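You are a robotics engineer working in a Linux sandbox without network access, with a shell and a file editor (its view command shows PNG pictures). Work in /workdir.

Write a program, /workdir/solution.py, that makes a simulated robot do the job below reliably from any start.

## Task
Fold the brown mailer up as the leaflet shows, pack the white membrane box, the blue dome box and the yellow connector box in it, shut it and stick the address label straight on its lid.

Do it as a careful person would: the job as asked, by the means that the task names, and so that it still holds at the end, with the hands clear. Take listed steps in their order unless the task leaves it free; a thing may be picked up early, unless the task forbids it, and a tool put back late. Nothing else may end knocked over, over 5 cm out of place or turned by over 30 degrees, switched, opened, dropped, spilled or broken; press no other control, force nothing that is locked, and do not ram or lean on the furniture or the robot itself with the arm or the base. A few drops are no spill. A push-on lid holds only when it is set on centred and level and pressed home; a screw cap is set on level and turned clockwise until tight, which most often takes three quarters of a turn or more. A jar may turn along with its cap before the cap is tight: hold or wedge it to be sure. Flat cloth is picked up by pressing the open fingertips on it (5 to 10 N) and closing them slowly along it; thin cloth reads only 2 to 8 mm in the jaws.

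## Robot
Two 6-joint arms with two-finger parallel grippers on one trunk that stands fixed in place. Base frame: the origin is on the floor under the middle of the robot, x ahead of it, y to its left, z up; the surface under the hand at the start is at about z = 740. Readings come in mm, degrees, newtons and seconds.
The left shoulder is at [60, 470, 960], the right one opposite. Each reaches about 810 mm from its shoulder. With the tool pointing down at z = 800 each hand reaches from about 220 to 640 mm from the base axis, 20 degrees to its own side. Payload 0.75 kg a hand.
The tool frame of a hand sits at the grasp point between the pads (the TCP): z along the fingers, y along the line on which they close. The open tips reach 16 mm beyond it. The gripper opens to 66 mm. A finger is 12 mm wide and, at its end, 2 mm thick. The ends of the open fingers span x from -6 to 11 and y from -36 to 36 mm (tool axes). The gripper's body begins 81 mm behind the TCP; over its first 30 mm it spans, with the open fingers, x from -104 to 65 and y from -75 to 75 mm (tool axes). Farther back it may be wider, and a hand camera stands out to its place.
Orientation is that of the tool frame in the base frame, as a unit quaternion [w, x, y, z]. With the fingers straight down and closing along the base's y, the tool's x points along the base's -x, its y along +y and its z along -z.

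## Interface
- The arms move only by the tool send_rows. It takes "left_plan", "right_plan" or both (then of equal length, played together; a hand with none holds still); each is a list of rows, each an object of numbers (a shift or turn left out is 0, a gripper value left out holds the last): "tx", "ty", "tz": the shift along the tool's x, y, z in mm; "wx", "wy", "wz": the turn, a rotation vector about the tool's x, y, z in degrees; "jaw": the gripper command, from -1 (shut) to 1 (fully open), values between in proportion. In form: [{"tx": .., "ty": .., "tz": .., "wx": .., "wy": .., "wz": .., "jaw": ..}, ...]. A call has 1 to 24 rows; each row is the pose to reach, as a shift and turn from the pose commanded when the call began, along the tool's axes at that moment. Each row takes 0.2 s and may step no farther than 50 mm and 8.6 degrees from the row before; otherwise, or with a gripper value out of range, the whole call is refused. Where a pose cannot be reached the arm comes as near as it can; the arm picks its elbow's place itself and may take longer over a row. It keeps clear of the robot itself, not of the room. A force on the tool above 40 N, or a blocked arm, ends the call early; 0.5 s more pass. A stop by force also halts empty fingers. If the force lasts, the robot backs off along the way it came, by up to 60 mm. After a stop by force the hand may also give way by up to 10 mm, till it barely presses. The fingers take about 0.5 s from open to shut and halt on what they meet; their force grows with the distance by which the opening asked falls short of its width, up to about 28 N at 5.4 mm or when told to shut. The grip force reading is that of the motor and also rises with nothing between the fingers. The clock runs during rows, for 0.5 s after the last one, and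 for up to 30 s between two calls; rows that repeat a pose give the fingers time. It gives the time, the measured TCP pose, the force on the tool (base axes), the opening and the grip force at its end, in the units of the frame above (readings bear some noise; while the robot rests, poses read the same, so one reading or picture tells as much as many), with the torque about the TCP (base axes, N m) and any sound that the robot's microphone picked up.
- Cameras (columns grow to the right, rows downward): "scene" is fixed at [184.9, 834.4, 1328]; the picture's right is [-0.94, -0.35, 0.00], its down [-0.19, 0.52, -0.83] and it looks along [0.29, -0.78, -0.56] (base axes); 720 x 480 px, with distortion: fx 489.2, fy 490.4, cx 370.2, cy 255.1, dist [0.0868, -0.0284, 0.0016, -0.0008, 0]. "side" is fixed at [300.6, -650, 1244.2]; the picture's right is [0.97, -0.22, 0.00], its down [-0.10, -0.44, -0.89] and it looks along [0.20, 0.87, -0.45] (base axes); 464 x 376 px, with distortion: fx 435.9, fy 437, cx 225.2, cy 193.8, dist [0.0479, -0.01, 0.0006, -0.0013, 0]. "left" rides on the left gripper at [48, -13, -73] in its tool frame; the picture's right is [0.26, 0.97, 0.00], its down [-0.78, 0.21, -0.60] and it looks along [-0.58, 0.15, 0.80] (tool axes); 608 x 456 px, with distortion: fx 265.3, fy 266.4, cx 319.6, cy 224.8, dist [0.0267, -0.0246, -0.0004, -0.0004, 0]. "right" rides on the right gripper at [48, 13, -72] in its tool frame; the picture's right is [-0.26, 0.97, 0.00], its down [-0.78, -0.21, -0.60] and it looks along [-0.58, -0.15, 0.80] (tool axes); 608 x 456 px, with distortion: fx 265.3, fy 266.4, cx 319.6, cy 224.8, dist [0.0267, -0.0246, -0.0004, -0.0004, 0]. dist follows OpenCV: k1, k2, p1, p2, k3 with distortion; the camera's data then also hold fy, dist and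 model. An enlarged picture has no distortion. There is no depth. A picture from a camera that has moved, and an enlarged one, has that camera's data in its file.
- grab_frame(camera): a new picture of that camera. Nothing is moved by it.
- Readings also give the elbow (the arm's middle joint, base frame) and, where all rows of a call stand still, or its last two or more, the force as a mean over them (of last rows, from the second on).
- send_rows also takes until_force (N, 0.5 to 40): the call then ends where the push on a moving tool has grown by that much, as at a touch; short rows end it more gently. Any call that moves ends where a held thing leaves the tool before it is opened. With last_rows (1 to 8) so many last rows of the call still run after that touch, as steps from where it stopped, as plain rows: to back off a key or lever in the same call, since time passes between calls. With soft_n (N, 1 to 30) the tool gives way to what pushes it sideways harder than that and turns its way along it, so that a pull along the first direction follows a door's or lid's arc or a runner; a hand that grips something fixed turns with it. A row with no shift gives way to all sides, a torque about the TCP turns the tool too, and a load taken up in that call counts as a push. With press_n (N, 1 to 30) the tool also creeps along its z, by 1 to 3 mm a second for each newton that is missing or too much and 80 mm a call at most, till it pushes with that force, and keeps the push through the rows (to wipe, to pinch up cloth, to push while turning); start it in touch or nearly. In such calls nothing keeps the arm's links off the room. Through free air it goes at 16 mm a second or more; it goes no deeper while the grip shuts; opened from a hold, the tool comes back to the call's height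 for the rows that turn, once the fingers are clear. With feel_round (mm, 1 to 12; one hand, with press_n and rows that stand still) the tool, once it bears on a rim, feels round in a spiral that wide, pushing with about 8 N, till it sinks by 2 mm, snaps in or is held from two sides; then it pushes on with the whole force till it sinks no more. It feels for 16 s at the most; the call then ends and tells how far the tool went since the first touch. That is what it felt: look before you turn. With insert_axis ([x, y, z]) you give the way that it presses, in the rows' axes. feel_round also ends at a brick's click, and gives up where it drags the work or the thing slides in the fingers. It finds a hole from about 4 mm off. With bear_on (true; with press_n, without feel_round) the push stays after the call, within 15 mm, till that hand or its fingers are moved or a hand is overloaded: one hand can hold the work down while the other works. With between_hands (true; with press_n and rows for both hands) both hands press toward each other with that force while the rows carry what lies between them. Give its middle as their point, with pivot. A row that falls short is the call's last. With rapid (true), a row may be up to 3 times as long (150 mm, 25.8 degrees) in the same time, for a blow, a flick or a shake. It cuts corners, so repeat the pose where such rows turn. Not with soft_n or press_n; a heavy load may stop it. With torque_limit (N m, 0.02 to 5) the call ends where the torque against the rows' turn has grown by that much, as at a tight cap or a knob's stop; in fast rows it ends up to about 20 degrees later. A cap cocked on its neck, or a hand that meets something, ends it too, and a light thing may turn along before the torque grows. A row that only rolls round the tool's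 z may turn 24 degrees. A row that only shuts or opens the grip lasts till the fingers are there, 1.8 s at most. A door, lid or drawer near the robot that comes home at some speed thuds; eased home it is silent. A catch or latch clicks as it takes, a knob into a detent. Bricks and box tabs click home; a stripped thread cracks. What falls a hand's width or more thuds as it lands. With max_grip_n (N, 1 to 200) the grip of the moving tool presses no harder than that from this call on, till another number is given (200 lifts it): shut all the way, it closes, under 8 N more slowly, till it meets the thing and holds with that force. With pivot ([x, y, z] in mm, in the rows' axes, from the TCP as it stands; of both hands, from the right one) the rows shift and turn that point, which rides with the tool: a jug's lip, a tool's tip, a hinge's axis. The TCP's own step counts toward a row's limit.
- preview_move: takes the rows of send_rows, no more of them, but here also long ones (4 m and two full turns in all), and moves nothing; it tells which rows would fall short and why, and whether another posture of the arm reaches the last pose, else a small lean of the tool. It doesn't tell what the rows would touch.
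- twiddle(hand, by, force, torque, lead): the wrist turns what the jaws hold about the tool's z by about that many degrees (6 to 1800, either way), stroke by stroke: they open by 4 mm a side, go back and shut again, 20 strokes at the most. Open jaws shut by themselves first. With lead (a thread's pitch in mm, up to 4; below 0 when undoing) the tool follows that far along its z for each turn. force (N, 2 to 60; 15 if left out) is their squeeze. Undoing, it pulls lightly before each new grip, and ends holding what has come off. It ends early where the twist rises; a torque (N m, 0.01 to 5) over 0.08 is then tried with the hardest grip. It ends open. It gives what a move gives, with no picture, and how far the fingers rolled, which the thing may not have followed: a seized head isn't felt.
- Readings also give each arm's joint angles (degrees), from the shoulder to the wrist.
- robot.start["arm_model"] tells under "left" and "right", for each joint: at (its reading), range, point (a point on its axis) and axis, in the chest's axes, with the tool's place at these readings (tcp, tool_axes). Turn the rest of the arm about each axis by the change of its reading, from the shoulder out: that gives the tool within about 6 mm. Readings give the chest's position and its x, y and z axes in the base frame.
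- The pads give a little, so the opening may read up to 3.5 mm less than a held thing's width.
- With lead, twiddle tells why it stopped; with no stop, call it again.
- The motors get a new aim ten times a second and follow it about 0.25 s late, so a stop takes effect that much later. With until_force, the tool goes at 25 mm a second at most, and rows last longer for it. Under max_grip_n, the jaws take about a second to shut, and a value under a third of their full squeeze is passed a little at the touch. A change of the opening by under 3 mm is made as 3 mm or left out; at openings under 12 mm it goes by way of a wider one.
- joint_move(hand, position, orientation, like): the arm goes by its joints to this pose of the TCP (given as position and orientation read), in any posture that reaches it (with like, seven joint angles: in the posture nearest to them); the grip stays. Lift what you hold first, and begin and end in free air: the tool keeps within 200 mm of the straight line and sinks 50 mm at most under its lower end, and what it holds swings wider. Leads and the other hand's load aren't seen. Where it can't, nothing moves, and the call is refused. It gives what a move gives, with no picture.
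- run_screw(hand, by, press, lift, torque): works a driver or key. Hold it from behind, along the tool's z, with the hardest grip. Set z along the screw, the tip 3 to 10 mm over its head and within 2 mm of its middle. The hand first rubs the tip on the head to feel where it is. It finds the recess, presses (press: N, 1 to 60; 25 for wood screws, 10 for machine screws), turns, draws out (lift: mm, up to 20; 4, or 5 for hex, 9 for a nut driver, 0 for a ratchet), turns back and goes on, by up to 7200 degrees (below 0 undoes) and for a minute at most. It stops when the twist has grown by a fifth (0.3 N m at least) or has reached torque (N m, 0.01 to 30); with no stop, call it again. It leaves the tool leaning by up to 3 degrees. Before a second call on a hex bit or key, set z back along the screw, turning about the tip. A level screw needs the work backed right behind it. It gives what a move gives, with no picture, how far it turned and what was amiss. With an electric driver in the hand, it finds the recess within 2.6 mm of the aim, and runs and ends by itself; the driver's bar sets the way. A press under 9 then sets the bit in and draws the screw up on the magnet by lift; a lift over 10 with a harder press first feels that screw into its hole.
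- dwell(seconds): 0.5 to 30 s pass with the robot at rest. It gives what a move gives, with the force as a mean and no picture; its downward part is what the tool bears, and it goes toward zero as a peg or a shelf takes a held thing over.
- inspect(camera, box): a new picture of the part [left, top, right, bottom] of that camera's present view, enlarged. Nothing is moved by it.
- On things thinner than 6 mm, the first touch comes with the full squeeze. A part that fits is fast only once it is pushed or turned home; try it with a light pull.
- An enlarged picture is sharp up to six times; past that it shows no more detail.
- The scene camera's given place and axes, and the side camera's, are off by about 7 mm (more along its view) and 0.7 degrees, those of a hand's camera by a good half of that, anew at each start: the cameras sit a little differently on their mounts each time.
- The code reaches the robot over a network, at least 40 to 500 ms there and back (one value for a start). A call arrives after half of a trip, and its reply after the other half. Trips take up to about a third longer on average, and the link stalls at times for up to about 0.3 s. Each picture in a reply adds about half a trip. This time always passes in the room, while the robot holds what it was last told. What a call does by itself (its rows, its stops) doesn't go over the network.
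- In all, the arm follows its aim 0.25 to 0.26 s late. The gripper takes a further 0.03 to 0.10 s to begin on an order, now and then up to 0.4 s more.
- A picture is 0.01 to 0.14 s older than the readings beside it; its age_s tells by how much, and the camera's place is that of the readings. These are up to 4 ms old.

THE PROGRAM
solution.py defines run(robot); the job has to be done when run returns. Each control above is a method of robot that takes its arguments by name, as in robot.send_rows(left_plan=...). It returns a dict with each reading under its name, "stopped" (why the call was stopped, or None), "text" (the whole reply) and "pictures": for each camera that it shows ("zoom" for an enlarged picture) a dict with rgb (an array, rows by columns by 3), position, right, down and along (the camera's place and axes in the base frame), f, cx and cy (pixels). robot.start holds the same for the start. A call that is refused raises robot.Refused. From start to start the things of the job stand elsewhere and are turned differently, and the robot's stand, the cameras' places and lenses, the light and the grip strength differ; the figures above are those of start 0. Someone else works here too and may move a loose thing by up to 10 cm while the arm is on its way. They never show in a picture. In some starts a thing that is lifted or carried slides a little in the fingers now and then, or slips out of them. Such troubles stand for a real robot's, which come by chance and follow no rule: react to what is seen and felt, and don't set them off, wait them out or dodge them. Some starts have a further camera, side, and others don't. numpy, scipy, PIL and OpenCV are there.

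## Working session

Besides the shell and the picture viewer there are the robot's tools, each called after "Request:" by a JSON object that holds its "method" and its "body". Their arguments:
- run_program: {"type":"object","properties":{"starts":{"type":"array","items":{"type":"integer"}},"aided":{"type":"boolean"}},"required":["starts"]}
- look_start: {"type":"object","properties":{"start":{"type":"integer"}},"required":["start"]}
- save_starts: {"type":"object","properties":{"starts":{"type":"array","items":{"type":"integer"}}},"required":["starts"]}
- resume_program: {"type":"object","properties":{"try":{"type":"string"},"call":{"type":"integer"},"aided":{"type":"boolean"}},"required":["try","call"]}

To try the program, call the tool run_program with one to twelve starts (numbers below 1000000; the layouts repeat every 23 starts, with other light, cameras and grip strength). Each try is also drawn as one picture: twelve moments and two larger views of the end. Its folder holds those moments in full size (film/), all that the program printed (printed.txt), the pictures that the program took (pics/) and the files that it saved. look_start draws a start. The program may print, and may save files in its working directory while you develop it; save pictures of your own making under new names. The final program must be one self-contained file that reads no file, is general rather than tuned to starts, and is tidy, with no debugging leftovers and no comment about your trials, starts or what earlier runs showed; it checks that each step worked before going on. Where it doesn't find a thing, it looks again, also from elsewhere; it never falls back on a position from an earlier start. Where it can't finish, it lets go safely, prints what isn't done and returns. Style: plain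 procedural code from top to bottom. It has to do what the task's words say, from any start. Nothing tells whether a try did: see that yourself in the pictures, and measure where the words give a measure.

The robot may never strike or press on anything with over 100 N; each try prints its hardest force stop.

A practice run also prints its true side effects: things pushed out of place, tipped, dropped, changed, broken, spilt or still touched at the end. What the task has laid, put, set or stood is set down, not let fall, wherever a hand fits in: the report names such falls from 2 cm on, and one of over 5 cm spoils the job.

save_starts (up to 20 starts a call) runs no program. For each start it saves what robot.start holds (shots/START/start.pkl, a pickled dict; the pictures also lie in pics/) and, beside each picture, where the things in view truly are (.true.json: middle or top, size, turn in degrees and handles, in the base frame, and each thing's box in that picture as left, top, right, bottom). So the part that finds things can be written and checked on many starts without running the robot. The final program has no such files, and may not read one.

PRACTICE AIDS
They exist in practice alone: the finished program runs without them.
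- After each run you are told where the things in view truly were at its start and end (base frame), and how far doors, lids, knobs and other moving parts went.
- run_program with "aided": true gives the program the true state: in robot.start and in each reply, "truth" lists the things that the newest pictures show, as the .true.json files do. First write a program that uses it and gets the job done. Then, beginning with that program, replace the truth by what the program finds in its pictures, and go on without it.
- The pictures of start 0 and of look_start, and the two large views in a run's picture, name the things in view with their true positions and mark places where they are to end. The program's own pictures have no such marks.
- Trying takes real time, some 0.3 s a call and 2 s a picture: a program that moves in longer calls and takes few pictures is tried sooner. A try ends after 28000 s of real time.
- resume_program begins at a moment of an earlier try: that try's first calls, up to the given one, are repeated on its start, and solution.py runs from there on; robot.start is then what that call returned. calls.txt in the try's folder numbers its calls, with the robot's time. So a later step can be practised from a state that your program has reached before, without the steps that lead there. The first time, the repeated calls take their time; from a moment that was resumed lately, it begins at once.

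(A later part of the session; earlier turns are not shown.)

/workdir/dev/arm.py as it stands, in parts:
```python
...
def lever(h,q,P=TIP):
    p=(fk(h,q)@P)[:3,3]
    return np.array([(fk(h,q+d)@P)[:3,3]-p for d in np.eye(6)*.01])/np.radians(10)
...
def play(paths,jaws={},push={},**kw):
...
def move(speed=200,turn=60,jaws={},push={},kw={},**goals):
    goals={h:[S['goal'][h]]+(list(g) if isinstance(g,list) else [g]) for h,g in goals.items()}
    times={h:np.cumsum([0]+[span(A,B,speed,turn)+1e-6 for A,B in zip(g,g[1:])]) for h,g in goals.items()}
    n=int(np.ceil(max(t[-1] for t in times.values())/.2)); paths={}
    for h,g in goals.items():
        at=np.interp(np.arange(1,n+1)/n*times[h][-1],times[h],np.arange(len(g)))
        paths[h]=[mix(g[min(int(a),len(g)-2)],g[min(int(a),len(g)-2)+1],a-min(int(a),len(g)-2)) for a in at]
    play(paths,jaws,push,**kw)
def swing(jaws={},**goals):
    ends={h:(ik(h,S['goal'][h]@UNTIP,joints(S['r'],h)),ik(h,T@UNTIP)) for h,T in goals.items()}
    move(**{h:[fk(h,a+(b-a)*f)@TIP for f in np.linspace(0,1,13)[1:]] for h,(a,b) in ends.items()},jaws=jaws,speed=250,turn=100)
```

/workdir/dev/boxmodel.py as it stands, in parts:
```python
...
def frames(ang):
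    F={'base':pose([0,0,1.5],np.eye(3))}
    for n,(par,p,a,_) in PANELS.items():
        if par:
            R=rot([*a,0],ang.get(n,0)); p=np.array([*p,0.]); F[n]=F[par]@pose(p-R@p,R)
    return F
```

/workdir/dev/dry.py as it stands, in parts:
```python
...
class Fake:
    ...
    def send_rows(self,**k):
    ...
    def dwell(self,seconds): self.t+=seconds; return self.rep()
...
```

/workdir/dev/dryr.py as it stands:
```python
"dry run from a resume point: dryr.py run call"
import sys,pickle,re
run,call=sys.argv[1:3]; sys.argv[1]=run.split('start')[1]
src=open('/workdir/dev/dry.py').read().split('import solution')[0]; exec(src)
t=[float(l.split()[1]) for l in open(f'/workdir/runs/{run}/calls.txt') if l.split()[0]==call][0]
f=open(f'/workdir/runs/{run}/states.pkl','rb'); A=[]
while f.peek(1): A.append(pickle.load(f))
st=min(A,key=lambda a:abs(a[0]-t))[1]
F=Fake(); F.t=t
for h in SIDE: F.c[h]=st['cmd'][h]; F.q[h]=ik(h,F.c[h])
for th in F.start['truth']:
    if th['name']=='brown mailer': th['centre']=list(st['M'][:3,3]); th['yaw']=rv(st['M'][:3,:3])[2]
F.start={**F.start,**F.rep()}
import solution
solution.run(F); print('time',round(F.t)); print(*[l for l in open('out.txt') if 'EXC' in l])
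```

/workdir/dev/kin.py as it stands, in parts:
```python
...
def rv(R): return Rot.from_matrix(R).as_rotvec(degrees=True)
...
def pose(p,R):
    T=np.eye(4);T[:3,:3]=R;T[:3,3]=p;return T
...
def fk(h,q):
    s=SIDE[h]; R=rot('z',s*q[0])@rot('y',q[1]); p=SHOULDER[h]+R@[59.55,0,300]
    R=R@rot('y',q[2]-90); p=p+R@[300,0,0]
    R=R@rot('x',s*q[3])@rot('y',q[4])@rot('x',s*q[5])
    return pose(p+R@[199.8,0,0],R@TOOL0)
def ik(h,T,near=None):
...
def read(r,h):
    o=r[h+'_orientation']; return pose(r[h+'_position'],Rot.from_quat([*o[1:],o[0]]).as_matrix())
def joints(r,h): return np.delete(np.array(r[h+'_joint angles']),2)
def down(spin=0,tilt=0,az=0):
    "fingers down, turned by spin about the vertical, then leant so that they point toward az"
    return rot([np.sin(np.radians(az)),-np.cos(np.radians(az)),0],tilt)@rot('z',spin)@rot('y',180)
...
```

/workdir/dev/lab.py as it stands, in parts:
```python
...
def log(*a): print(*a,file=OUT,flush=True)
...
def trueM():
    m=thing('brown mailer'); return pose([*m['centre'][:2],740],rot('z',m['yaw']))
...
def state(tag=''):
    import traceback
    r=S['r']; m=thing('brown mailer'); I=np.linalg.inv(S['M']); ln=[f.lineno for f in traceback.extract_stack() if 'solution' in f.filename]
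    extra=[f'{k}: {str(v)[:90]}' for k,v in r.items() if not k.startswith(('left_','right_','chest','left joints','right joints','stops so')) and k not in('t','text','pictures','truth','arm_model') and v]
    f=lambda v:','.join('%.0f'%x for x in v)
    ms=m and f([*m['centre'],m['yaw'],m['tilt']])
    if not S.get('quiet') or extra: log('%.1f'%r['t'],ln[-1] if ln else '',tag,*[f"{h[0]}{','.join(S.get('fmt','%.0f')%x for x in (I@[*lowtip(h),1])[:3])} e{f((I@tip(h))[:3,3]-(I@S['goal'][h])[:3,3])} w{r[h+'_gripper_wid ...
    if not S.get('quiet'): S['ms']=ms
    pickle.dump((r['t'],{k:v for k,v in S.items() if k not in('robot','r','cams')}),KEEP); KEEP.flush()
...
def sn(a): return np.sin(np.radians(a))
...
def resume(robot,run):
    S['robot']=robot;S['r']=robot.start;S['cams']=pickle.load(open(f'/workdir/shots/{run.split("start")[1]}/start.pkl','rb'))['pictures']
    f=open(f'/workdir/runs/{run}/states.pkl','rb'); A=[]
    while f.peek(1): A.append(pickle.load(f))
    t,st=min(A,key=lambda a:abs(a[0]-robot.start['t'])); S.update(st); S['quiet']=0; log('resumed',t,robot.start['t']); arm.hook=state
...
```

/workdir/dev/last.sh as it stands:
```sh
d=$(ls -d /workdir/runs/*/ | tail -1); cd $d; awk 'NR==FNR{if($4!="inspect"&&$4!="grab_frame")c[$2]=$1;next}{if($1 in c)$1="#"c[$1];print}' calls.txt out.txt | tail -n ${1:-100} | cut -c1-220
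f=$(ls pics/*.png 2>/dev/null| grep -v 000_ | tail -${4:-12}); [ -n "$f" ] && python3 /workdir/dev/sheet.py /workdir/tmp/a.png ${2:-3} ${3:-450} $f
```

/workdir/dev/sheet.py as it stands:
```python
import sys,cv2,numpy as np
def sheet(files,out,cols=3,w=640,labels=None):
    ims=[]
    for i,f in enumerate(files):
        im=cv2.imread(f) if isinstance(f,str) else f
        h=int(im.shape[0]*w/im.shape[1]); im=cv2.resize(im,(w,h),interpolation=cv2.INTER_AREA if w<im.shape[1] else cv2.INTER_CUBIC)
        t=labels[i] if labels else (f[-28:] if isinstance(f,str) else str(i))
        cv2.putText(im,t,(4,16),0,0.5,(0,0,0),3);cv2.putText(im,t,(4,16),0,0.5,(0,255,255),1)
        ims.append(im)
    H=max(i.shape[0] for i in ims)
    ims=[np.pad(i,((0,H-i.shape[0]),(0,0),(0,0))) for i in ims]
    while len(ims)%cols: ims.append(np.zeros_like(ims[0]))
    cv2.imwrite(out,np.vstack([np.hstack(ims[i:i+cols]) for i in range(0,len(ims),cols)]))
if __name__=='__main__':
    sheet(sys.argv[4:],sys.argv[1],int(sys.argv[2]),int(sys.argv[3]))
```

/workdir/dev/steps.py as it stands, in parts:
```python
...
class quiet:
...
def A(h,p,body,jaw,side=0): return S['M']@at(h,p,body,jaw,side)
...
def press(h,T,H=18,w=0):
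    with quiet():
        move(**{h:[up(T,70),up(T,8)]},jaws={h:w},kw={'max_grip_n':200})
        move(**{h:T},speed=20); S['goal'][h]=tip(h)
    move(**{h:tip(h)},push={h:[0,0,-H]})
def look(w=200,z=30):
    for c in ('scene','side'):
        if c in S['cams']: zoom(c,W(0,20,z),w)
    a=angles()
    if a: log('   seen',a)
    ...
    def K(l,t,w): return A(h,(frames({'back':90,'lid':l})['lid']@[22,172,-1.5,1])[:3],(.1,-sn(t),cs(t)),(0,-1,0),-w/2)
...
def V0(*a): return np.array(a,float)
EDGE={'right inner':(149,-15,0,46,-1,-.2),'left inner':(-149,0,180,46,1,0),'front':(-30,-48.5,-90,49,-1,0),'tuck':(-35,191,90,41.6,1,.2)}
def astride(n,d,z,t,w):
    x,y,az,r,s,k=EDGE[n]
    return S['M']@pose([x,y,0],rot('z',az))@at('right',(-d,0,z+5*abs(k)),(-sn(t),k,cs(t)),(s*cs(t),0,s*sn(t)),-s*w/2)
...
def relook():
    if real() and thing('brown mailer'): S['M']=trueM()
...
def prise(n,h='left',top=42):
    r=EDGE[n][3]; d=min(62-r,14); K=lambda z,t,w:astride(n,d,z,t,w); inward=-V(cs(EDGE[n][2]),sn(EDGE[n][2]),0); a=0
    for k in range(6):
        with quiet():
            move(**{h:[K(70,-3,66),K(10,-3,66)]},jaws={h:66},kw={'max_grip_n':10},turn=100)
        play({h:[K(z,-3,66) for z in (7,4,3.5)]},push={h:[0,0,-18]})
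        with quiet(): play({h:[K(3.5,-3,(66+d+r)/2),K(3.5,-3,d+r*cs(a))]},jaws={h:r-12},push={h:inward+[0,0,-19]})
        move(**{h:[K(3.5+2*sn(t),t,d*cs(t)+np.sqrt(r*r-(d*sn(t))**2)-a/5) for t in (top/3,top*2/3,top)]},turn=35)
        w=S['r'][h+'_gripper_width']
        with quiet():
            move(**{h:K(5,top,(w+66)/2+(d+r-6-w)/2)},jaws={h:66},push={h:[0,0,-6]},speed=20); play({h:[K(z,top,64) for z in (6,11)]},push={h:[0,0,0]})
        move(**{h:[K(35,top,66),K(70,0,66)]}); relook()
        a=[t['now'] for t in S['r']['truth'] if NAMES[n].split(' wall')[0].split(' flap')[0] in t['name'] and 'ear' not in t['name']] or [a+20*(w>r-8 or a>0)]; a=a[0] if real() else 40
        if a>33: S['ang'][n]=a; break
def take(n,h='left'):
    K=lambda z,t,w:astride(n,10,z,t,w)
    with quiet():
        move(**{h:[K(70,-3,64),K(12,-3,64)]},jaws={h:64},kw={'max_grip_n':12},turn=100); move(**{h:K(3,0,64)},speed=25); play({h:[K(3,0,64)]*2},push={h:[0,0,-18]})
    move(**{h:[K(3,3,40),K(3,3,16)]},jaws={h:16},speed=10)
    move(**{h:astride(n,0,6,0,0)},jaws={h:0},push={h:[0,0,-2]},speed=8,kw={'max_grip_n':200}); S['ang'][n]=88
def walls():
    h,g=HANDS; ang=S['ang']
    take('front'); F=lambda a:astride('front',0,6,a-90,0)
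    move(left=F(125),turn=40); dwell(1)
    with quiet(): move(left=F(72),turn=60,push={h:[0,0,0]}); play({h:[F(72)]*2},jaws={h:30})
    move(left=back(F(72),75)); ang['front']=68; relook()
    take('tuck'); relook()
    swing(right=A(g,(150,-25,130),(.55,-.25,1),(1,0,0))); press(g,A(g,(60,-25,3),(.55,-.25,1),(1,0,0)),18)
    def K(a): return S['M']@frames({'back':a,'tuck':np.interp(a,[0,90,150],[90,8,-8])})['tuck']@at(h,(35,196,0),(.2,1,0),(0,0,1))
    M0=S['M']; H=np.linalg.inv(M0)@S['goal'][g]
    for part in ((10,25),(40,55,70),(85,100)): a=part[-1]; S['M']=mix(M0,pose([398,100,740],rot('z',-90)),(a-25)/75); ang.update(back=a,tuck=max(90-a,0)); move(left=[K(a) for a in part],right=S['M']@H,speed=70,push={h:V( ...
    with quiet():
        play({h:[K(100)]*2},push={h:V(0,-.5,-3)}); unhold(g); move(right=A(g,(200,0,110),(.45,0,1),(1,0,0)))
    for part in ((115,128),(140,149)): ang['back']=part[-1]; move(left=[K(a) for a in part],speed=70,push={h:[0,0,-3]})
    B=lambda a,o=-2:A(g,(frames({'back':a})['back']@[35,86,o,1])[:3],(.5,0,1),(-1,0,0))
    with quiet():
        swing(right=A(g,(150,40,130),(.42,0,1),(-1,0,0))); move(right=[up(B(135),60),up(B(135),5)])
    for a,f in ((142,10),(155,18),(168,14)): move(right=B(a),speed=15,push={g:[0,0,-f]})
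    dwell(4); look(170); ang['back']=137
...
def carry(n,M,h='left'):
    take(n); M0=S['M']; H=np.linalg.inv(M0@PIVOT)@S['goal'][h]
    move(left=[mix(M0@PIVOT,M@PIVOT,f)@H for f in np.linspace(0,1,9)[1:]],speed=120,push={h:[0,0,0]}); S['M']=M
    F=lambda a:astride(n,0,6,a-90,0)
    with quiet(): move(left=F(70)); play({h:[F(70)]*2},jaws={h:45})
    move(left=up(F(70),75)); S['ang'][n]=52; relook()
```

```bash
cd /workdir; python3 - <<'E'
s=open('dev/steps.py').read()
s=s.replace("EDGE={'right inner':(149,-15,0,46,-1,-.2),'left inner':(-149,0,180,46,1,0),'front':(-30,-48.5,-90,49,-1,0),'tuck':(-35,191,90,41.6,1,.2)}","EDGE={'right inner':(149,-20,0,46,-1,0),'left inner':(-149,20,180,46,1,0),'front':(-30,-48.5,-90,49,-1,0),'tuck':(-25,191,90,41.6,1,0)}")
s=s.replace("        play({h:[K(z,-3,66) for z in (7,4,3.5)]},push={h:[0,0,-18]})","            play({h:[K(z,-3,66) for z in (7,4,3.5)]})\n        play({h:[K(3.5,-3,66)]},push={h:[0,0,-18]})")
open('dev/steps.py','w').write(s)
E
cat > solution.py <<'E'
import sys
sys.path.insert(0,'/workdir/dev')
from steps import *
@safe
def run(robot):
    resume(robot,'079_start12'); S['M']=trueM()
    carry('left inner',pose([345,200,740],rot('z',-90)))
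    for n in ('tuck','right inner','front'): prise(n)
    walls(); look()
E
python3 dev/dryr.py 079_start12 52 | grep -v 168.0
```

```text
line | [9, 215] | right d405-platform 7
line | [9, 218] | right d405-platform 5
line | [9, 218] | left rail-tuck -4 | right rail-right front ear 3
line | [9, 228] | right cam-lid 5
line | [9, 234] | left cam-tuck 8
time 210
```

```bash
cd /workdir; python3 - <<'E'
s=open('dev/steps.py').read()
a=s.index("    take('tuck'); relook()"); b=s.index("    M0=S['M']; H=np.linalg.inv(M0)@S['goal'][g]")
s=s[:a]+'''    take('tuck')
    def K(a): return S['M']@frames({'back':a,'tuck':np.interp(a,[0,90,150],[90,8,-8])})['tuck']@at(h,(25,196,0),(0,1,0),(0,0,1))
    S['M']=pose([340,135,740],rot('z',-90)); move(left=K(0),speed=120); relook()
    swing(right=A(g,(150,-25,130),(.6,-.25,1),(1,0,0))); press(g,A(g,(60,-25,3),(.6,-.25,1),(1,0,0)),14)
'''+s[b:]
open('dev/steps.py','w').write(s)
E
python3 dev/dryr.py 079_start12 52 | grep -v 168.0
```

```text
line | [9, 217] | right d405-platform 3
line | [9, 219] | right d405-platform 1
line | [9, 219] | left rail-tuck -3
line | [9, 229] | right cam-lid 5
line | [9, 235] | left cam-tuck 8
time 211
```

```bash
cd /workdir; sed -i 's/pose(\[340,135,740\]/pose([350,135,740]/' dev/steps.py; python3 dev/dryr.py 079_start12 52 | grep -v 168.0
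```

```text
line | [9, 217] | left joint-[ 33.0  60.0  48.0   0.0  72.0 -57.0] 20
line | [9, 219] | left rail-tuck -3
line | [9, 229] | right cam-lid 5
line | [9, 235] | left cam-tuck 8
time 211
```

Request:
{"method": "resume_program", "body": {"try": "079_start12", "call": 52, "aided": true}}

```text
start 12: the program ran to its end; ended at 190 s after 87 calls; force stops 1, the hardest at 40 N; side effects: none; picture: runs/080_start12/film.png
truly, at the start (base frame, mm): brown mailer middle [395.0, 18.0, 741.0], turned -88.0 degrees; white membrane box middle [310.0, 208.0, 748.0], turned -102.0 degrees; brown mailer inside top [399.0, 18.0, 743.0], turned -88.0 degrees; blue dome box middle [494.0, 276.0, 748.0], turned -14.0 degrees; yellow connector box middle [623.0, 177.0, 748.0], turned -95.0 degrees; address label middle [299.0, -358.0, 815.0], turned -80.0 degrees; brown mailer right front ear middle [328.0, -95.0, 741.0], turned to -0.0 degrees (shut 90.0, open 0.0); brown mailer right outer wall middle [400.0, -100.0, 741.0], turned to -0.0 degrees (shut 90.0, open 0.0); brown mailer right wall top middle [401.0, -128.0, 741.0], turned to 0.0 degrees (shut 90.0, open 0.0); brown mailer right inner wall middle [402.0, -155.0, 741.0], turned to 0.0 degrees (shut 90.0, open 0.0); brown mailer front wall middle [322.0, 15.0, 741.0], turned to 0.0 degrees (shut 90.0, open 0.0); brown mailer right back ear middle [471.0, -90.0, 741.0], turned to 0.0 degrees (shut 90.0, open 0.0); brown mailer back wall middle [468.0, 21.0, 741.0], turned to -0.0 degrees (shut 90.0, open 0.0); brown mailer left inner wall middle [388.0, 191.0, 741.0], turned to 0.0 degrees (shut 90.0, open 0.0); brown mailer left wall top middle [389.0, 164.0, 741.0], turned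 to 0.0 degrees (shut 90.0, open 0.0); brown mailer right lid wing middle [544.0, -76.0, 741.0], turned to 0.0 degrees (shut 90.0, open 0.0)
truly, at the end (base frame, mm): brown mailer middle [345.0, 209.0, 741.0], turned -94.0 degrees; white membrane box middle [320.0, 432.0, 748.0], turned 180.0 degrees; brown mailer inside top [349.0, 209.0, 743.0], turned -94.0 degrees; blue dome box middle [447.0, 428.0, 748.0], turned 0.0 degrees; yellow connector box middle [628.0, 175.0, 748.0], turned -94.0 degrees; address label middle [299.0, -358.0, 815.0], turned -80.0 degrees; brown mailer front wall middle [273.0, 214.0, 742.0], turned to 0.9 degrees (shut 90.0, open 0.0); brown mailer left front ear middle [282.0, 325.0, 742.0], turned to 0.9 degrees (shut 90.0, open 0.0); brown mailer left outer wall middle [354.0, 327.0, 742.0], turned to 1.2 degrees (shut 90.0, open 0.0); brown mailer back wall middle [418.0, 203.0, 742.0], turned to 0.1 degrees (shut 90.0, open 0.0); brown mailer left wall top middle [356.0, 354.0, 743.0], turned to 0.5 degrees (shut 90.0, open 0.0); brown mailer right front ear middle [266.0, 104.0, 742.0], turned to 0.7 degrees (shut 90.0, open 0.0); brown mailer left inner wall middle [358.0, 375.0, 759.0], turned to 42.0 degrees (shut 90.0, open 0.0); brown mailer left back ear middle [425.0, 314.0, 742.0], turned to 0.9 degrees (shut 90.0, open 0.0); brown mailer right outer wall middle [336.0, 91.0, 742.0], turned to 0.3 degrees (shut 90.0, open 0.0); brown mailer right wall top middle [334.0, 64.0, 742.0], turned to 0.7 degrees (shut 90.0, open 0.0)
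truly, parts that move: brown mailer right front ear turns from 90 (shut) to 0 (open) degrees: -0 at the start, -0 to 0.7 on the way, 0.7 at the end; brown mailer right outer wall turns from 90 (shut) to 0 (open) degrees: -0 at the start, -0.2 to 0.3 on the way, 0.3 at the end; brown mailer right wall top turns from 90 (shut) to 0 (open) degrees: 0 at the start, 0 to 11.4 on the way, 0.7 at the end; brown mailer right inner wall turns from 90 (shut) to 0 (open) degrees: 0 at the start, 0 to 87.5 on the way, 42 at the end; brown mailer front wall turns from 90 (shut) to 0 (open) degrees: 0 at the start, 0 to 0.9 on the way, 0.9 at the end; brown mailer right back ear turns from 90 (shut) to 0 (open) degrees: 0 at the start, 0 to 0.8 on the way, 0.8 at the end; brown mailer back wall turns from 90 (shut) to 0 (open) degrees: -0 at the start, -0.3 to 0.2 on the way, 0.1 at the end; brown mailer left inner wall turns from 90 (shut) to 0 (open) degrees: 0 at the start, 0 to 89 on the way, 42 at the end
```

```bash
cd /workdir; sh dev/last.sh 120 3 450 6
```

```text
resumed 76.0 76.0
#56 7 l-148,20,4 e-1,0,0 w16/0 F19 376,127,742,-78,0 liw=76 lwt=7
#57 7 l-149,20,5 e-0,-0,-1 w2/20 F-0 375,125,742,-78,0 liw=83
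#58 7 l-220,37,7 e1,1,1 w2/20 F-1 347,199,742,-90,0 liw=79 low=3
#61 7 l-171,21,76 e-1,1,2 w45/0 F-3 344,196,742,-90,0 liw=44 low=0 lwt=1
#64 8 l-25,211,3 e0,1,1 w66/0 F16
#66 8 l-25,180,5 e0,-5,-8 w28/0 F16 345,193,742,-90,0
#69 8 l-26,209,72 e-1,-1,2 w66/0 F0 341,193,742,-89,0
#72 8 l-25,213,3 e-0,3,1 w66/0 F17
#74 8 l-25,181,5 e0,-5,-8 w27/0 F14 343,191,742,-89,0
#77 8 l-28,211,71 e-3,1,1 w66/0 F1 338,191,742,-89,0
#80 8 l-26,210,3 e-1,0,1 w65/0 F18
#82 8 l-25,180,5 e-0,-6,-8 w27/0 F14 337,188,742,-88,0
#85 8 l-27,210,71 e-2,0,1 w66/0 F0 333,188,742,-88,0
#88 8 l-24,212,3 e1,2,1 w66/0 F18
#90 8 l-25,179,5 e0,-5,-7 w30/0 F17 334,187,742,-87,0
#93 8 l-27,209,71 e-2,-1,1 w66/0 F0 329,188,742,-87,0
#96 8 l-26,212,3 e-1,2,1 w65/0 F18
#98 8 l-25,180,5 e-0,-4,-7 w31/0 F16 331,186,742,-87,0
#101 8 l-26,210,71 e-1,-0,1 w66/0 F0 327,187,742,-86,0
#104 8 l-24,212,3 e1,2,1 w66/0 F17
#106 8 l-25,179,5 e0,-5,-7 w30/0 F17 327,186,742,-86,0
#109 8 l-26,209,71 e-1,-1,1 w66/0 F0 324,186,742,-86,0
#112 8 l169,-20,1 e1,-0,-1 w66/0 F17
#114 8 l135,-21,3 e-2,-3,-4 w48/9 F21 333,193,742,-90,0 riw=47 rwt=2
#117 8 l167,-21,71 e-1,-1,1 w66/0 F0 331,195,742,-90,0 riw=18 rwt=1
#120 8 l168,-19,1 e0,1,-1 w66/0 F17
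#122 8 l137,-21,4 e-2,-2,-4 w41/10 F17 334,205,742,-92,0 riw=65
#125 8 l169,-21,70 e1,-1,-0 w66/0 F0 333,208,742,-92,0 riw=30
#128 8 l169,-20,1 e1,-0,-1 w66/0 F14 333,208,741,-92,0
#130 8 l135,-20,4 e-6,-0,-7 w33/0 F18 338,208,742,-94,0 riw=88 rwt=11
#133 8 l169,-20,70 e1,-0,-0 w66/0 F0 338,209,742,-94,0 riw=42 rwt=1
#136 8 l-31,-69,2 e-1,-1,0 w66/0 F18 liw=42
#138 8 l-32,-39,5 e-2,5,-8 w35/0 F19 340,211,741,-95,0
#139 8 l-31,-33,5 e0,2,-1 w61/0 F22 345,209,741,-94,0 stopped: stopped in row 2 (left hand): the force on the tool passed its limit at 40 N (the readings stopped in row 2 (left hand): the force on the tool passed its lim
EXC  RuntimeError('stop')
```

```bash
cd /workdir; cat > solution.py <<'E'
import sys
sys.path.insert(0,'/workdir/dev')
from steps import *
def jac(h,q):
    T=fk(h,q); return np.array([np.r_[(fk(h,q+d)[:3,3]-T[:3,3])/1000,np.radians(rv(fk(h,q+d)[:3,:3]@T[:3,:3].T))] for d in np.eye(6)*.01])/np.radians(.01)
def rep(h,tag):
    r=S['r']; q=joints(r,h); qc=ik(h,S['cmd'][h],q); F=np.r_[r.get(h+'_mean force',r[h+'_contact_force']),r[h+'_moment']]
    log(tag,'e',tip(h)[:3,3]-S['goal'][h][:3,3],'F',F[:3],'tau',(jac(h,q)@F)[:5],'kerr',(np.radians(q-qc)*STIFF)[:5],'sag',(np.radians(sag(q))*STIFF)[1:3])
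@safe
def run(robot):
    resume(robot,'074_start12'); S['M']=trueM(); S['quiet']=1; h='left'
    K=lambda z,t,d=0:astride('left inner',20+d,z,t,0)
    move(left=K(70,0),jaws={h:0})
    for t in (0,42):
        move(left=[K(30,t),K(10,t)]); rep(h,'air'); move(left=K(3.5+2*sn(t),t),speed=25)
        for f in (8,16): play({h:[K(3.5+2*sn(t),t)]},push={h:[0,0,-f]}); rep(h,'f%d'%f); dwell(2); rep(h,' dwell')
        play({h:[K(6,t),K(12,t)]},push={h:[0,0,0]})
    move(left=K(120,0))
    for f in (3,6,10):
        for d in ({'tz':8},{'tz':-8},{'ty':8},{'ty':-8}):
            r=robot.send_rows(left_plan=[{k:v*i/2 for k,v in d.items()} for i in range(1,7)],until_force=f); log(f,d,r['left_contact_force'],str(r['stopped'])[:150])
E
```

```text
(no output)
```

Request:
{"method": "resume_program", "body": {"try": "074_start12", "call": 38, "aided": true}}

```text
start 12: the program ran to its end; ended at 100 s after 28 calls; force stops 0; side effects: none; picture: runs/081_start12/film.png
truly, at the start (base frame, mm): brown mailer middle [395.0, 18.0, 741.0], turned -88.0 degrees; white membrane box middle [310.0, 208.0, 748.0], turned -102.0 degrees; brown mailer inside top [399.0, 18.0, 743.0], turned -88.0 degrees; blue dome box middle [494.0, 276.0, 748.0], turned -14.0 degrees; yellow connector box middle [623.0, 177.0, 748.0], turned -95.0 degrees; address label middle [299.0, -358.0, 815.0], turned -80.0 degrees; brown mailer right front ear middle [328.0, -95.0, 741.0], turned to -0.0 degrees (shut 90.0, open 0.0); brown mailer right outer wall middle [400.0, -100.0, 741.0], turned to -0.0 degrees (shut 90.0, open 0.0); brown mailer right wall top middle [401.0, -128.0, 741.0], turned to 0.0 degrees (shut 90.0, open 0.0); brown mailer right inner wall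 middle [402.0, -155.0, 741.0], turned to 0.0 degrees (shut 90.0, open 0.0); brown mailer front wall middle [322.0, 15.0, 741.0], turned to 0.0 degrees (shut 90.0, open 0.0); brown mailer right back ear middle [471.0, -90.0, 741.0], turned to 0.0 degrees (shut 90.0, open 0.0); brown mailer back wall middle [468.0, 21.0, 741.0], turned to -0.0 degrees (shut 90.0, open 0.0); brown mailer left inner wall middle [388.0, 191.0, 741.0], turned to 0.0 degrees (shut 90.0, open 0.0); brown mailer left wall top middle [389.0, 164.0, 741.0], turned to 0.0 degrees (shut 90.0, open 0.0); brown mailer right lid wing middle [544.0, -76.0, 741.0], turned to 0.0 degrees (shut 90.0, open 0.0)
truly, at the end (base frame, mm): brown mailer middle [367.0, 136.0, 742.0], turned -77.0 degrees; white membrane box middle [320.0, 432.0, 748.0], turned 180.0 degrees; brown mailer inside top [371.0, 137.0, 743.0], turned -77.0 degrees; blue dome box middle [447.0, 428.0, 748.0], turned 0.0 degrees; yellow connector box middle [628.0, 175.0, 748.0], turned -94.0 degrees; address label middle [299.0, -358.0, 815.0], turned -80.0 degrees; brown mailer left outer wall middle [341.0, 251.0, 742.0], turned to -0.0 degrees (shut 90.0, open 0.0); brown mailer left wall top middle [335.0, 279.0, 742.0], turned to 0.9 degrees (shut 90.0, open 0.0); brown mailer left back ear middle [413.0, 260.0, 742.0], turned to 0.8 degrees (shut 90.0, open 0.0); brown mailer left inner wall middle [329.0, 305.0, 742.0], turned to 0.1 degrees (shut 90.0, open 0.0); brown mailer left front ear middle [273.0, 228.0, 742.0], turned to 0.1 degrees (shut 90.0, open 0.0); brown mailer left lid wing middle [487.0, 265.0, 742.0], turned to 0.3 degrees (shut 90.0, open 0.0); brown mailer back wall middle [439.0, 153.0, 741.0], turned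 to 0.0 degrees (shut 90.0, open 0.0); brown mailer front wall middle [296.0, 120.0, 742.0], turned to 0.5 degrees (shut 90.0, open 0.0); brown mailer lid middle [508.0, 168.0, 742.0], turned to 0.1 degrees (shut 90.0, open 0.0); label feeder middle [359.0, -348.0, 777.0], turned -80.0 degrees
truly, parts that move: brown mailer right front ear turns from 90 (shut) to 0 (open) degrees: -0 at the start, -0 to -0 on the way, -0 at the end; brown mailer right outer wall turns from 90 (shut) to 0 (open) degrees: -0 at the start, -0 to -0 on the way, -0 at the end; brown mailer right wall top turns from 90 (shut) to 0 (open) degrees: 0 at the start, 0 to 0 on the way, 0 at the end; brown mailer right inner wall turns from 90 (shut) to 0 (open) degrees: 0 at the start, 0 to 0 on the way, 0 at the end; brown mailer front wall turns from 90 (shut) to 0 (open) degrees: 0 at the start, 0 to 0.5 on the way, 0.5 at the end; brown mailer right back ear turns from 90 (shut) to 0 (open) degrees: 0 at the start, 0 to 0 on the way, 0 at the end; brown mailer back wall turns from 90 (shut) to 0 (open) degrees: -0 at the start, -0 to -0 on the way, 0 at the end; brown mailer left inner wall turns from 90 (shut) to 0 (open) degrees: 0 at the start, 0 to 0.1 on the way, 0.1 at the end
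```

```bash
cd /workdir; sh dev/last.sh 120 3 450 6
```

```text
resumed 56.6 56.6
air e [-0.4  0.1  0.4] F [ 0.2 -0.4  1.5] tau [ 0.1 -0.5 -0.3  0.0  0.1] kerr [ 0.0  0.2 -1.5  0.2  0.6] sag [3.6 1.4]
f8 e [-0.2  0.3  0.2] F [0.8 0.6 9.3] tau [-0.3 -3.3 -1.6 -0.1  0.1] kerr [-0.0  0.7 -0.5  0.0  0.2] sag [3.6 1.4]
 dwell e [-0.1  0.3  0.2] F [ 0.5 -0.1  9.4] tau [ 0.0 -3.4 -1.7 -0.1  0.0] kerr [-0.0  0.7 -0.5  0.0  0.1] sag [3.6 1.4]
f16 e [-0.2  0.4  0.2] F [ 1.5 -2.3 13.5] tau [ 0.4 -5.3 -3.3  0.2 -0.4] kerr [-0.0 -2.1 -1.5  0.1  0.2] sag [3.6 1.4]
 dwell e [-0.1  0.4  0.2] F [ 1.6 -1.5 13.9] tau [ 0.1 -5.4 -3.3  0.1 -0.3] kerr [-0.0 -2.1 -1.5 -0.1  0.1] sag [3.6 1.4]
air e [ 0.2 -1.7  0.9] F [-4.1  2.6  0.2] tau [0.1 0.8 1.6 0.4 0.6] kerr [-0.0  0.1  3.6  0.6 -0.3] sag [4.8 1.7]
f8 e [ 1.5 -2.0 -0.6] F [-2.6  1.6 10.9] tau [ 0.1 -3.1  0.2 -0.3  2.1] kerr [-0.0  1.7 -0.1 -0.4  0.8] sag [4.8 1.7]
 dwell e [ 1.5 -2.0 -0.6] F [-2.2  2.2 11.4] tau [-0.2 -3.3  0.2 -0.4  2.2] kerr [-0.0  1.7  0.3 -0.3  0.8] sag [4.8 1.7]
f16 e [ 1.9 -2.2 -0.6] F [-6.2  4.9 26.6] tau [-0.2 -7.7  0.6 -0.8  5.0] kerr [-0.1 -1.6  0.0 -0.5  1.6] sag [4.8 1.7]
 dwell e [ 2.0 -2.2 -0.7] F [-6.1  4.4 25.9] tau [-0.1 -7.5  0.5 -0.7  4.8] kerr [-0.1 -2.0  0.4 -0.5  1.5] sag [4.8 1.7]
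3 {'tz': 8} [-0.1, -0.6, 1.4] None
3 {'tz': -8} [-0.4, -0.8, 1.6] stopped in row 6 (left hand): the force on the tool changed by as much as was asked; the commanded pose now lies on the row's line, as far along as th
3 {'ty': 8} [-0.4, -1.2, -0.1] stopped in row 4 (left hand): the force on the tool changed by as much as was asked; the commanded pose now lies on the row's line, as far along as th
3 {'ty': -8} [-3.0, 2.0, 0.0] None
6 {'tz': 8} [0.3, -1.0, 2.2] None
6 {'tz': -8} [0.0, -0.4, -2.8] None
6 {'ty': 8} [3.9, -1.9, -1.4] None
6 {'ty': -8} [-3.1, 2.4, -0.8] None
10 {'tz': 8} [0.6, -1.1, 1.6] None
10 {'tz': -8} [0.1, 0.2, -2.3] None
10 {'ty': 8} [3.9, -1.8, -1.0] None
10 {'ty': -8} [-2.9, 1.7, 0.1] None
```

```bash
cd /workdir; cat > solution.py <<'E'
import sys
sys.path.insert(0,'/workdir/dev')
from steps import *
D=[]
def rep(h,tag):
    r=S['r']; D.append((tag,h,S['cmd'][h],{k:v for k,v in r.items() if k.startswith((h,'chest'))})); pickle.dump(D,open('id.pkl','wb'))
@safe
def run(robot):
    resume(robot,'074_start12'); S['M']=trueM(); S['quiet']=1; h='left'; rng=np.random.default_rng(0)
    K=lambda z,t,az:pose([480,310,740+z],down(0,t,az))
    move(left=K(90,0,0),jaws={h:0})
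    for t,az in ((0,0),(35,160),(35,70)):
        move(left=[K(60,t,az),K(10,t,az)]); rep(h,'air'); T=K(2*sn(t),t,az); move(left=T,speed=25)
        play({h:[T]},push={h:[0,0,-10]}); rep(h,'c')
        q0=ik(h,S['cmd'][h])
        for i in range(16):
            C=fk(h,q0+rng.uniform(-1,1,6)*[2,.5,.5,.7,.9,0]); S['r']=robot.send_rows(left_plan=[row(S['cmd'][h],C)]*4); S['cmd'][h]=C; rep(h,'c')
            if S['r']['stopped']: return
        play({h:[K(6,t,az),K(12,t,az)]},push={h:[0,0,0]}); move(left=K(60,t,az)); rep(h,'air')
E
```

```text
(no output)
```

Request:
{"method": "resume_program", "body": {"try": "074_start12", "call": 38, "aided": true}}

```text
start 12: the program ran to its end; ended at 139 s after 64 calls; force stops 0; side effects: none; picture: runs/082_start12/film.png
truly, at the start (base frame, mm): brown mailer middle [395.0, 18.0, 741.0], turned -88.0 degrees; white membrane box middle [310.0, 208.0, 748.0], turned -102.0 degrees; brown mailer inside top [399.0, 18.0, 743.0], turned -88.0 degrees; blue dome box middle [494.0, 276.0, 748.0], turned -14.0 degrees; yellow connector box middle [623.0, 177.0, 748.0], turned -95.0 degrees; address label middle [299.0, -358.0, 815.0], turned -80.0 degrees; brown mailer right front ear middle [328.0, -95.0, 741.0], turned to -0.0 degrees (shut 90.0, open 0.0); brown mailer right outer wall middle [400.0, -100.0, 741.0], turned to -0.0 degrees (shut 90.0, open 0.0); brown mailer right wall top middle [401.0, -128.0, 741.0], turned to 0.0 degrees (shut 90.0, open 0.0); brown mailer right inner wall middle [402.0, -155.0, 741.0], turned to 0.0 degrees (shut 90.0, open 0.0); brown mailer front wall middle [322.0, 15.0, 741.0], turned to 0.0 degrees (shut 90.0, open 0.0); brown mailer right back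 ear middle [471.0, -90.0, 741.0], turned to 0.0 degrees (shut 90.0, open 0.0); brown mailer back wall middle [468.0, 21.0, 741.0], turned to -0.0 degrees (shut 90.0, open 0.0); brown mailer left inner wall middle [388.0, 191.0, 741.0], turned to 0.0 degrees (shut 90.0, open 0.0); brown mailer left wall top middle [389.0, 164.0, 741.0], turned to 0.0 degrees (shut 90.0, open 0.0); brown mailer right lid wing middle [544.0, -76.0, 741.0], turned to 0.0 degrees (shut 90.0, open 0.0)
truly, at the end (base frame, mm): brown mailer middle [367.0, 136.0, 742.0], turned -77.0 degrees; white membrane box middle [320.0, 432.0, 748.0], turned 180.0 degrees; brown mailer inside top [371.0, 137.0, 743.0], turned -77.0 degrees; blue dome box middle [447.0, 428.0, 748.0], turned 0.0 degrees; yellow connector box middle [628.0, 175.0, 748.0], turned -94.0 degrees; address label middle [299.0, -358.0, 815.0], turned -80.0 degrees; brown mailer left lid wing middle [487.0, 266.0, 742.0], turned to 0.3 degrees (shut 90.0, open 0.0); brown mailer left back ear middle [413.0, 260.0, 742.0], turned to 0.8 degrees (shut 90.0, open 0.0); brown mailer lid middle [508.0, 168.0, 742.0], turned to 0.2 degrees (shut 90.0, open 0.0); brown mailer left wall top middle [335.0, 279.0, 742.0], turned to 0.2 degrees (shut 90.0, open 0.0); brown mailer left outer wall middle [341.0, 252.0, 742.0], turned to 0.1 degrees (shut 90.0, open 0.0); brown mailer tuck flap middle [574.0, 183.0, 742.0], turned to 0.0 degrees (shut 90.0, open 0.0); brown mailer left inner wall middle [329.0, 305.0, 742.0], turned to 0.1 degrees (shut 90.0, open 0.0); brown mailer back wall middle [439.0, 153.0, 742.0], turned to -0.0 degrees (shut 90.0, open 0.0); label feeder middle [359.0, -348.0, 777.0], turned -80.0 degrees; brown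 mailer left front ear middle [273.0, 228.0, 742.0], turned to 0.1 degrees (shut 90.0, open 0.0)
truly, parts that move: brown mailer right front ear turns from 90 (shut) to 0 (open) degrees: -0 at the start, -0 to -0 on the way, -0 at the end; brown mailer right outer wall turns from 90 (shut) to 0 (open) degrees: -0 at the start, -0 to -0 on the way, -0 at the end; brown mailer right wall top turns from 90 (shut) to 0 (open) degrees: 0 at the start, 0 to 0 on the way, 0 at the end; brown mailer right inner wall turns from 90 (shut) to 0 (open) degrees: 0 at the start, 0 to 0 on the way, 0 at the end; brown mailer front wall turns from 90 (shut) to 0 (open) degrees: 0 at the start, 0 to 0.5 on the way, 0.5 at the end; brown mailer right back ear turns from 90 (shut) to 0 (open) degrees: 0 at the start, 0 to 0 on the way, 0 at the end; brown mailer back wall turns from 90 (shut) to 0 (open) degrees: -0 at the start, -0 to -0 on the way, -0 at the end; brown mailer left inner wall turns from 90 (shut) to 0 (open) degrees: 0 at the start, 0 to 0.1 on the way, 0.1 at the end
```

```bash
cd /workdir; cat runs/082*/out.txt; cat > dev/ident.py <<'E'
import sys,pickle; sys.path.insert(0,'/workdir/dev')
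from arm import *
np.set_printoptions(suppress=True,precision=2,linewidth=220,floatmode='fixed')
def jac(h,q):
    T=fk(h,q); return np.array([np.r_[(fk(h,q+d)[:3,3]-T[:3,3])/1000,np.radians(rv(fk(h,q+d)[:3,:3]@T[:3,:3].T))] for d in np.eye(6)*.01])/np.radians(.01)
D=pickle.load(open(sys.argv[1],'rb')); E=[];T=[]
for tag,h,C,r in D:
    q=joints(r,h); qc=ik(h,C,q); F=np.r_[r.get(h+'_mean force',r[h+'_contact_force']),r[h+'_moment']]
    if tag=='c': E.append(q-qc);T.append(jac(h,q)@F)
    else: print(tag,q-qc,jac(h,q)@F)
E=np.array(E);T=np.array(T)
for g in range(len(E)//17):
    e=E[17*g:17*g+17];t=T[17*g:17*g+17]
    for j in range(5):
        p=np.polyfit(np.radians(e[:,j]),t[:,j],1); print(g,j,'k %.0f zero at %.2f deg rms %.2f'%(p[0],np.degrees(-p[1]/p[0]),np.std(np.polyval(p,np.radians(e[:,j]))-t[:,j])),'mean e %.2f tau %.2f'%(e[:,j].mean(),t[:,j].mean()),'full',np.linalg.lstsq(np.c_[np.radians(e[:,:5]),np.ones(17)],t[:,j],rcond=None)[0][:5].round())
E
python3 dev/ident.py runs/082*/id.pkl
```

```text
resumed 56.6 56.6
air [-0.17  0.12 -0.04  0.00  0.15  0.06] [-0.05 -0.66 -0.44  0.03  0.02  0.04]
air [-0.02  1.51  1.43 -0.05 -0.23 -0.24] [ 0.10  0.80  0.39  0.04 -0.11 -0.00]
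air [-0.08  0.52  0.44 -0.13  0.39 -0.09] [ 0.66  0.41  1.47  0.28  1.34 -0.01]
air [-0.10  2.55  0.22  0.10  0.10  0.09] [ 0.14  0.93  0.01  0.01 -0.64  0.04]
air [ 0.14 -0.18  0.71  0.47  0.37 -0.06] [ 0.11 -0.53 -0.30 -0.07  0.11  0.01]
air [ 0.13  2.09  0.18  0.06 -0.18 -0.22] [ 0.03  0.76 -0.40 -0.03 -0.76  0.02]
0 0 k 65 zero at 0.05 deg rms 0.21 mean e -0.11 tau -0.17 full [ 57.00   6.00  -2.00  24.00 -11.00]
0 1 k 143 zero at 1.74 deg rms 1.21 mean e -0.19 tau -4.85 full [   9.00  208.00  172.00  -24.00 -134.00]
0 2 k 192 zero at 0.60 deg rms 0.66 mean e -0.11 tau -2.38 full [ -5.00  50.00 187.00  13.00  36.00]
0 3 k 39 zero at 0.01 deg rms 0.18 mean e -0.08 tau -0.06 full [16.00 -3.00 -2.00 15.00 -5.00]
0 4 k 70 zero at 0.11 deg rms 0.52 mean e 0.10 tau -0.01 full [ -3.00 -34.00  71.00   8.00  76.00]
1 0 k 62 zero at 0.09 deg rms 0.23 mean e -0.46 tau -0.60 full [42.00 -7.00  3.00 54.00 -1.00]
1 1 k 181 zero at 1.73 deg rms 1.18 mean e -0.46 tau -6.93 full [  1.00 221.00 190.00  -9.00 -37.00]
1 2 k 173 zero at 0.48 deg rms 1.17 mean e 0.30 tau -0.54 full [ 17.00 122.00 228.00 -39.00  44.00]
1 3 k 68 zero at -0.08 deg rms 0.16 mean e -0.30 tau -0.26 full [17.00 -2.00  4.00 31.00 -1.00]
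1 4 k 72 zero at -1.54 deg rms 0.69 mean e 1.52 tau 3.87 full [ 17.00  -8.00 121.00 -34.00  76.00]
2 0 k 64 zero at 0.02 deg rms 0.27 mean e -0.17 tau -0.20 full [ 62.00   6.00 -25.00  24.00 -11.00]
2 1 k -22 zero at -15.13 deg rms 1.08 mean e -0.38 tau -5.73 full [-41.00 165.00  87.00  80.00 -93.00]
2 2 k 109 zero at 0.86 deg rms 0.72 mean e 0.10 tau -1.46 full [-21.00 -49.00 108.00  41.00  46.00]
2 3 k 60 zero at 0.31 deg rms 0.26 mean e -0.57 tau -0.91 full [12.00 -0.00 21.00 31.00 -2.00]
2 4 k 55 zero at -1.09 deg rms 0.54 mean e 0.70 tau 1.71 full [  -2.00 -105.00   35.00  -12.00   84.00]
```

```bash
cd /workdir; cat >> dev/ident.py <<'E'
A=[];b=[];i=0
for tag,h,C,r in D:
    if tag!='c': continue
    q=joints(r,h); F=np.array(r.get(h+'_mean force',r[h+'_contact_force'])); L=lever(h,q); g=i//17; i+=1
    dx=(read(r,h)@TIP-C@TIP)[:3,3]/1000
    A.append(np.c_[(L.T*(L@F))[:,:5],np.kron(np.eye(3)[g],np.eye(3))*1e-3]); b.append(dx-L.T@np.radians(sag(q)))
    if i%17<7: print(g,b[-1]*1000,F, 1000*L.T@(L@F/STIFF))
A=np.concatenate(A);b=np.concatenate(b)
for n in (14,5):
    x=np.linalg.lstsq(A[:,:n],b,rcond=None)[0]; print(1/x[:5],x[5:],np.std((A[:,:n]@x-b).reshape(-1,3),0)*1000)
E
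python3 dev/ident.py runs/082*/id.pkl | tail -23
```

```text
0 [ 7.25 -2.59 10.84] [-2.30  1.60 12.80] [ 4.69  1.92 10.39]
0 [5.90 0.35 7.41] [-1.84  1.21  4.04] [-0.74  2.92  2.32]
0 [11.99  0.92 12.78] [ 2.78  0.84 10.41] [15.29  3.79 11.86]
0 [12.79  5.82  8.15] [5.13 0.60 6.23] [18.15  5.95  9.51]
0 [ 1.98 -8.99  8.47] [ 0.21 -1.86  6.84] [  3.63 -10.37   7.31]
0 [13.10  0.96 11.79] [ 5.95 -0.43 10.36] [22.27  0.81 14.42]
0 [13.88 10.66 12.63] [1.03 3.88 9.13] [12.79 16.75  8.60]
1 [ 2.88  0.84 16.75] [-1.70  1.50 18.40] [-1.71  5.16 23.89]
1 [ 3.19 -9.34 21.60] [-5.99  0.11 21.76] [-11.66  -7.23  28.25]
1 [ 6.64  9.97 19.64] [-10.02   6.22  21.45] [-11.29  17.44  27.94]
1 [ -0.22 -16.22  18.04] [-11.34  -0.20  20.30] [-22.08 -15.57  26.51]
1 [ 8.82  4.90 16.80] [ 2.35  0.80 18.22] [ 5.05  7.06 23.50]
1 [ 2.04 -3.76 18.29] [-6.29  1.47 20.55] [-10.41  -0.92  26.66]
1 [ 2.33 -2.08 21.23] [-9.61  3.72 24.93] [-13.84   5.75  32.55]
2 [ 4.89 -2.15 13.02] [-0.70 -0.40 15.40] [ 5.36 -2.14 16.80]
2 [ 4.99  0.21 12.69] [-1.32 -0.10 14.81] [ 4.32 -1.25 15.77]
2 [ 9.22 10.77 12.14] [-0.86  5.00  8.43] [ 6.32 25.55  9.08]
2 [ 6.95 -2.88 14.44] [ 0.62 -0.02 11.42] [ 6.39  0.71 12.96]
2 [-2.10 -7.23 11.99] [-8.06  0.56 18.10] [-6.22 -3.19 16.22]
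2 [13.82  5.37 13.73] [3.21 2.06 9.11] [11.83 13.54 11.62]
2 [11.86  9.88 14.67] [-0.32  4.29 16.91] [10.59 22.58 18.80]
[  75.75  421.26 1282.52   38.32  136.46] [ 4.50 -1.80  5.49  4.47 -1.64  6.39  1.31 -3.46  4.36] [1.87 1.53 1.53]
[ 68.97 221.92 584.27  61.24 178.37] [] [2.21 1.75 2.20]
```

```bash
cd /workdir; cat >> dev/ident.py <<'E'
from scipy.optimize import least_squares
R=[(lever(h,joints(r,h)),(read(r,h)@TIP-C@TIP)[:3,3]/1000,joints(r,h),np.array(r.get(h+'_mean force',r[h+'_contact_force']))) for tag,h,C,r in D if tag=='c']
def res(x): return np.concatenate([np.linalg.solve(L.T@(L/np.r_[np.exp(x[:5]),10][:,None]),dx-L.T@np.radians(sag(q)*x[5]+[0,0,0,0,x[6]*sn(q[1]+q[2]+q[4]),0]))-F for L,dx,q,F in R])
x0=np.r_[np.log(STIFF[:5]),1,0]; print('old',np.sqrt((res(x0).reshape(-1,3)**2).mean(0)))
x=least_squares(lambda x:np.r_[res(x),(x-x0)*[3,3,3,3,3,30,5]],x0).x; print(np.exp(x[:5]),x[5:],np.sqrt((res(x).reshape(-1,3)**2).mean(0)),res(x).reshape(3,-1,3).mean(1))
E
python3 dev/ident.py runs/082*/id.pkl | tail -4
```

```text
old [7.01 3.06 4.34]
[ 62.51 230.91 244.46  88.85 123.62] [0.98 0.73] [2.55 1.13 1.85] [[-0.20  0.01 -0.42]
 [ 0.64 -0.23  0.12]
 [-0.59  0.24  0.11]]
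```

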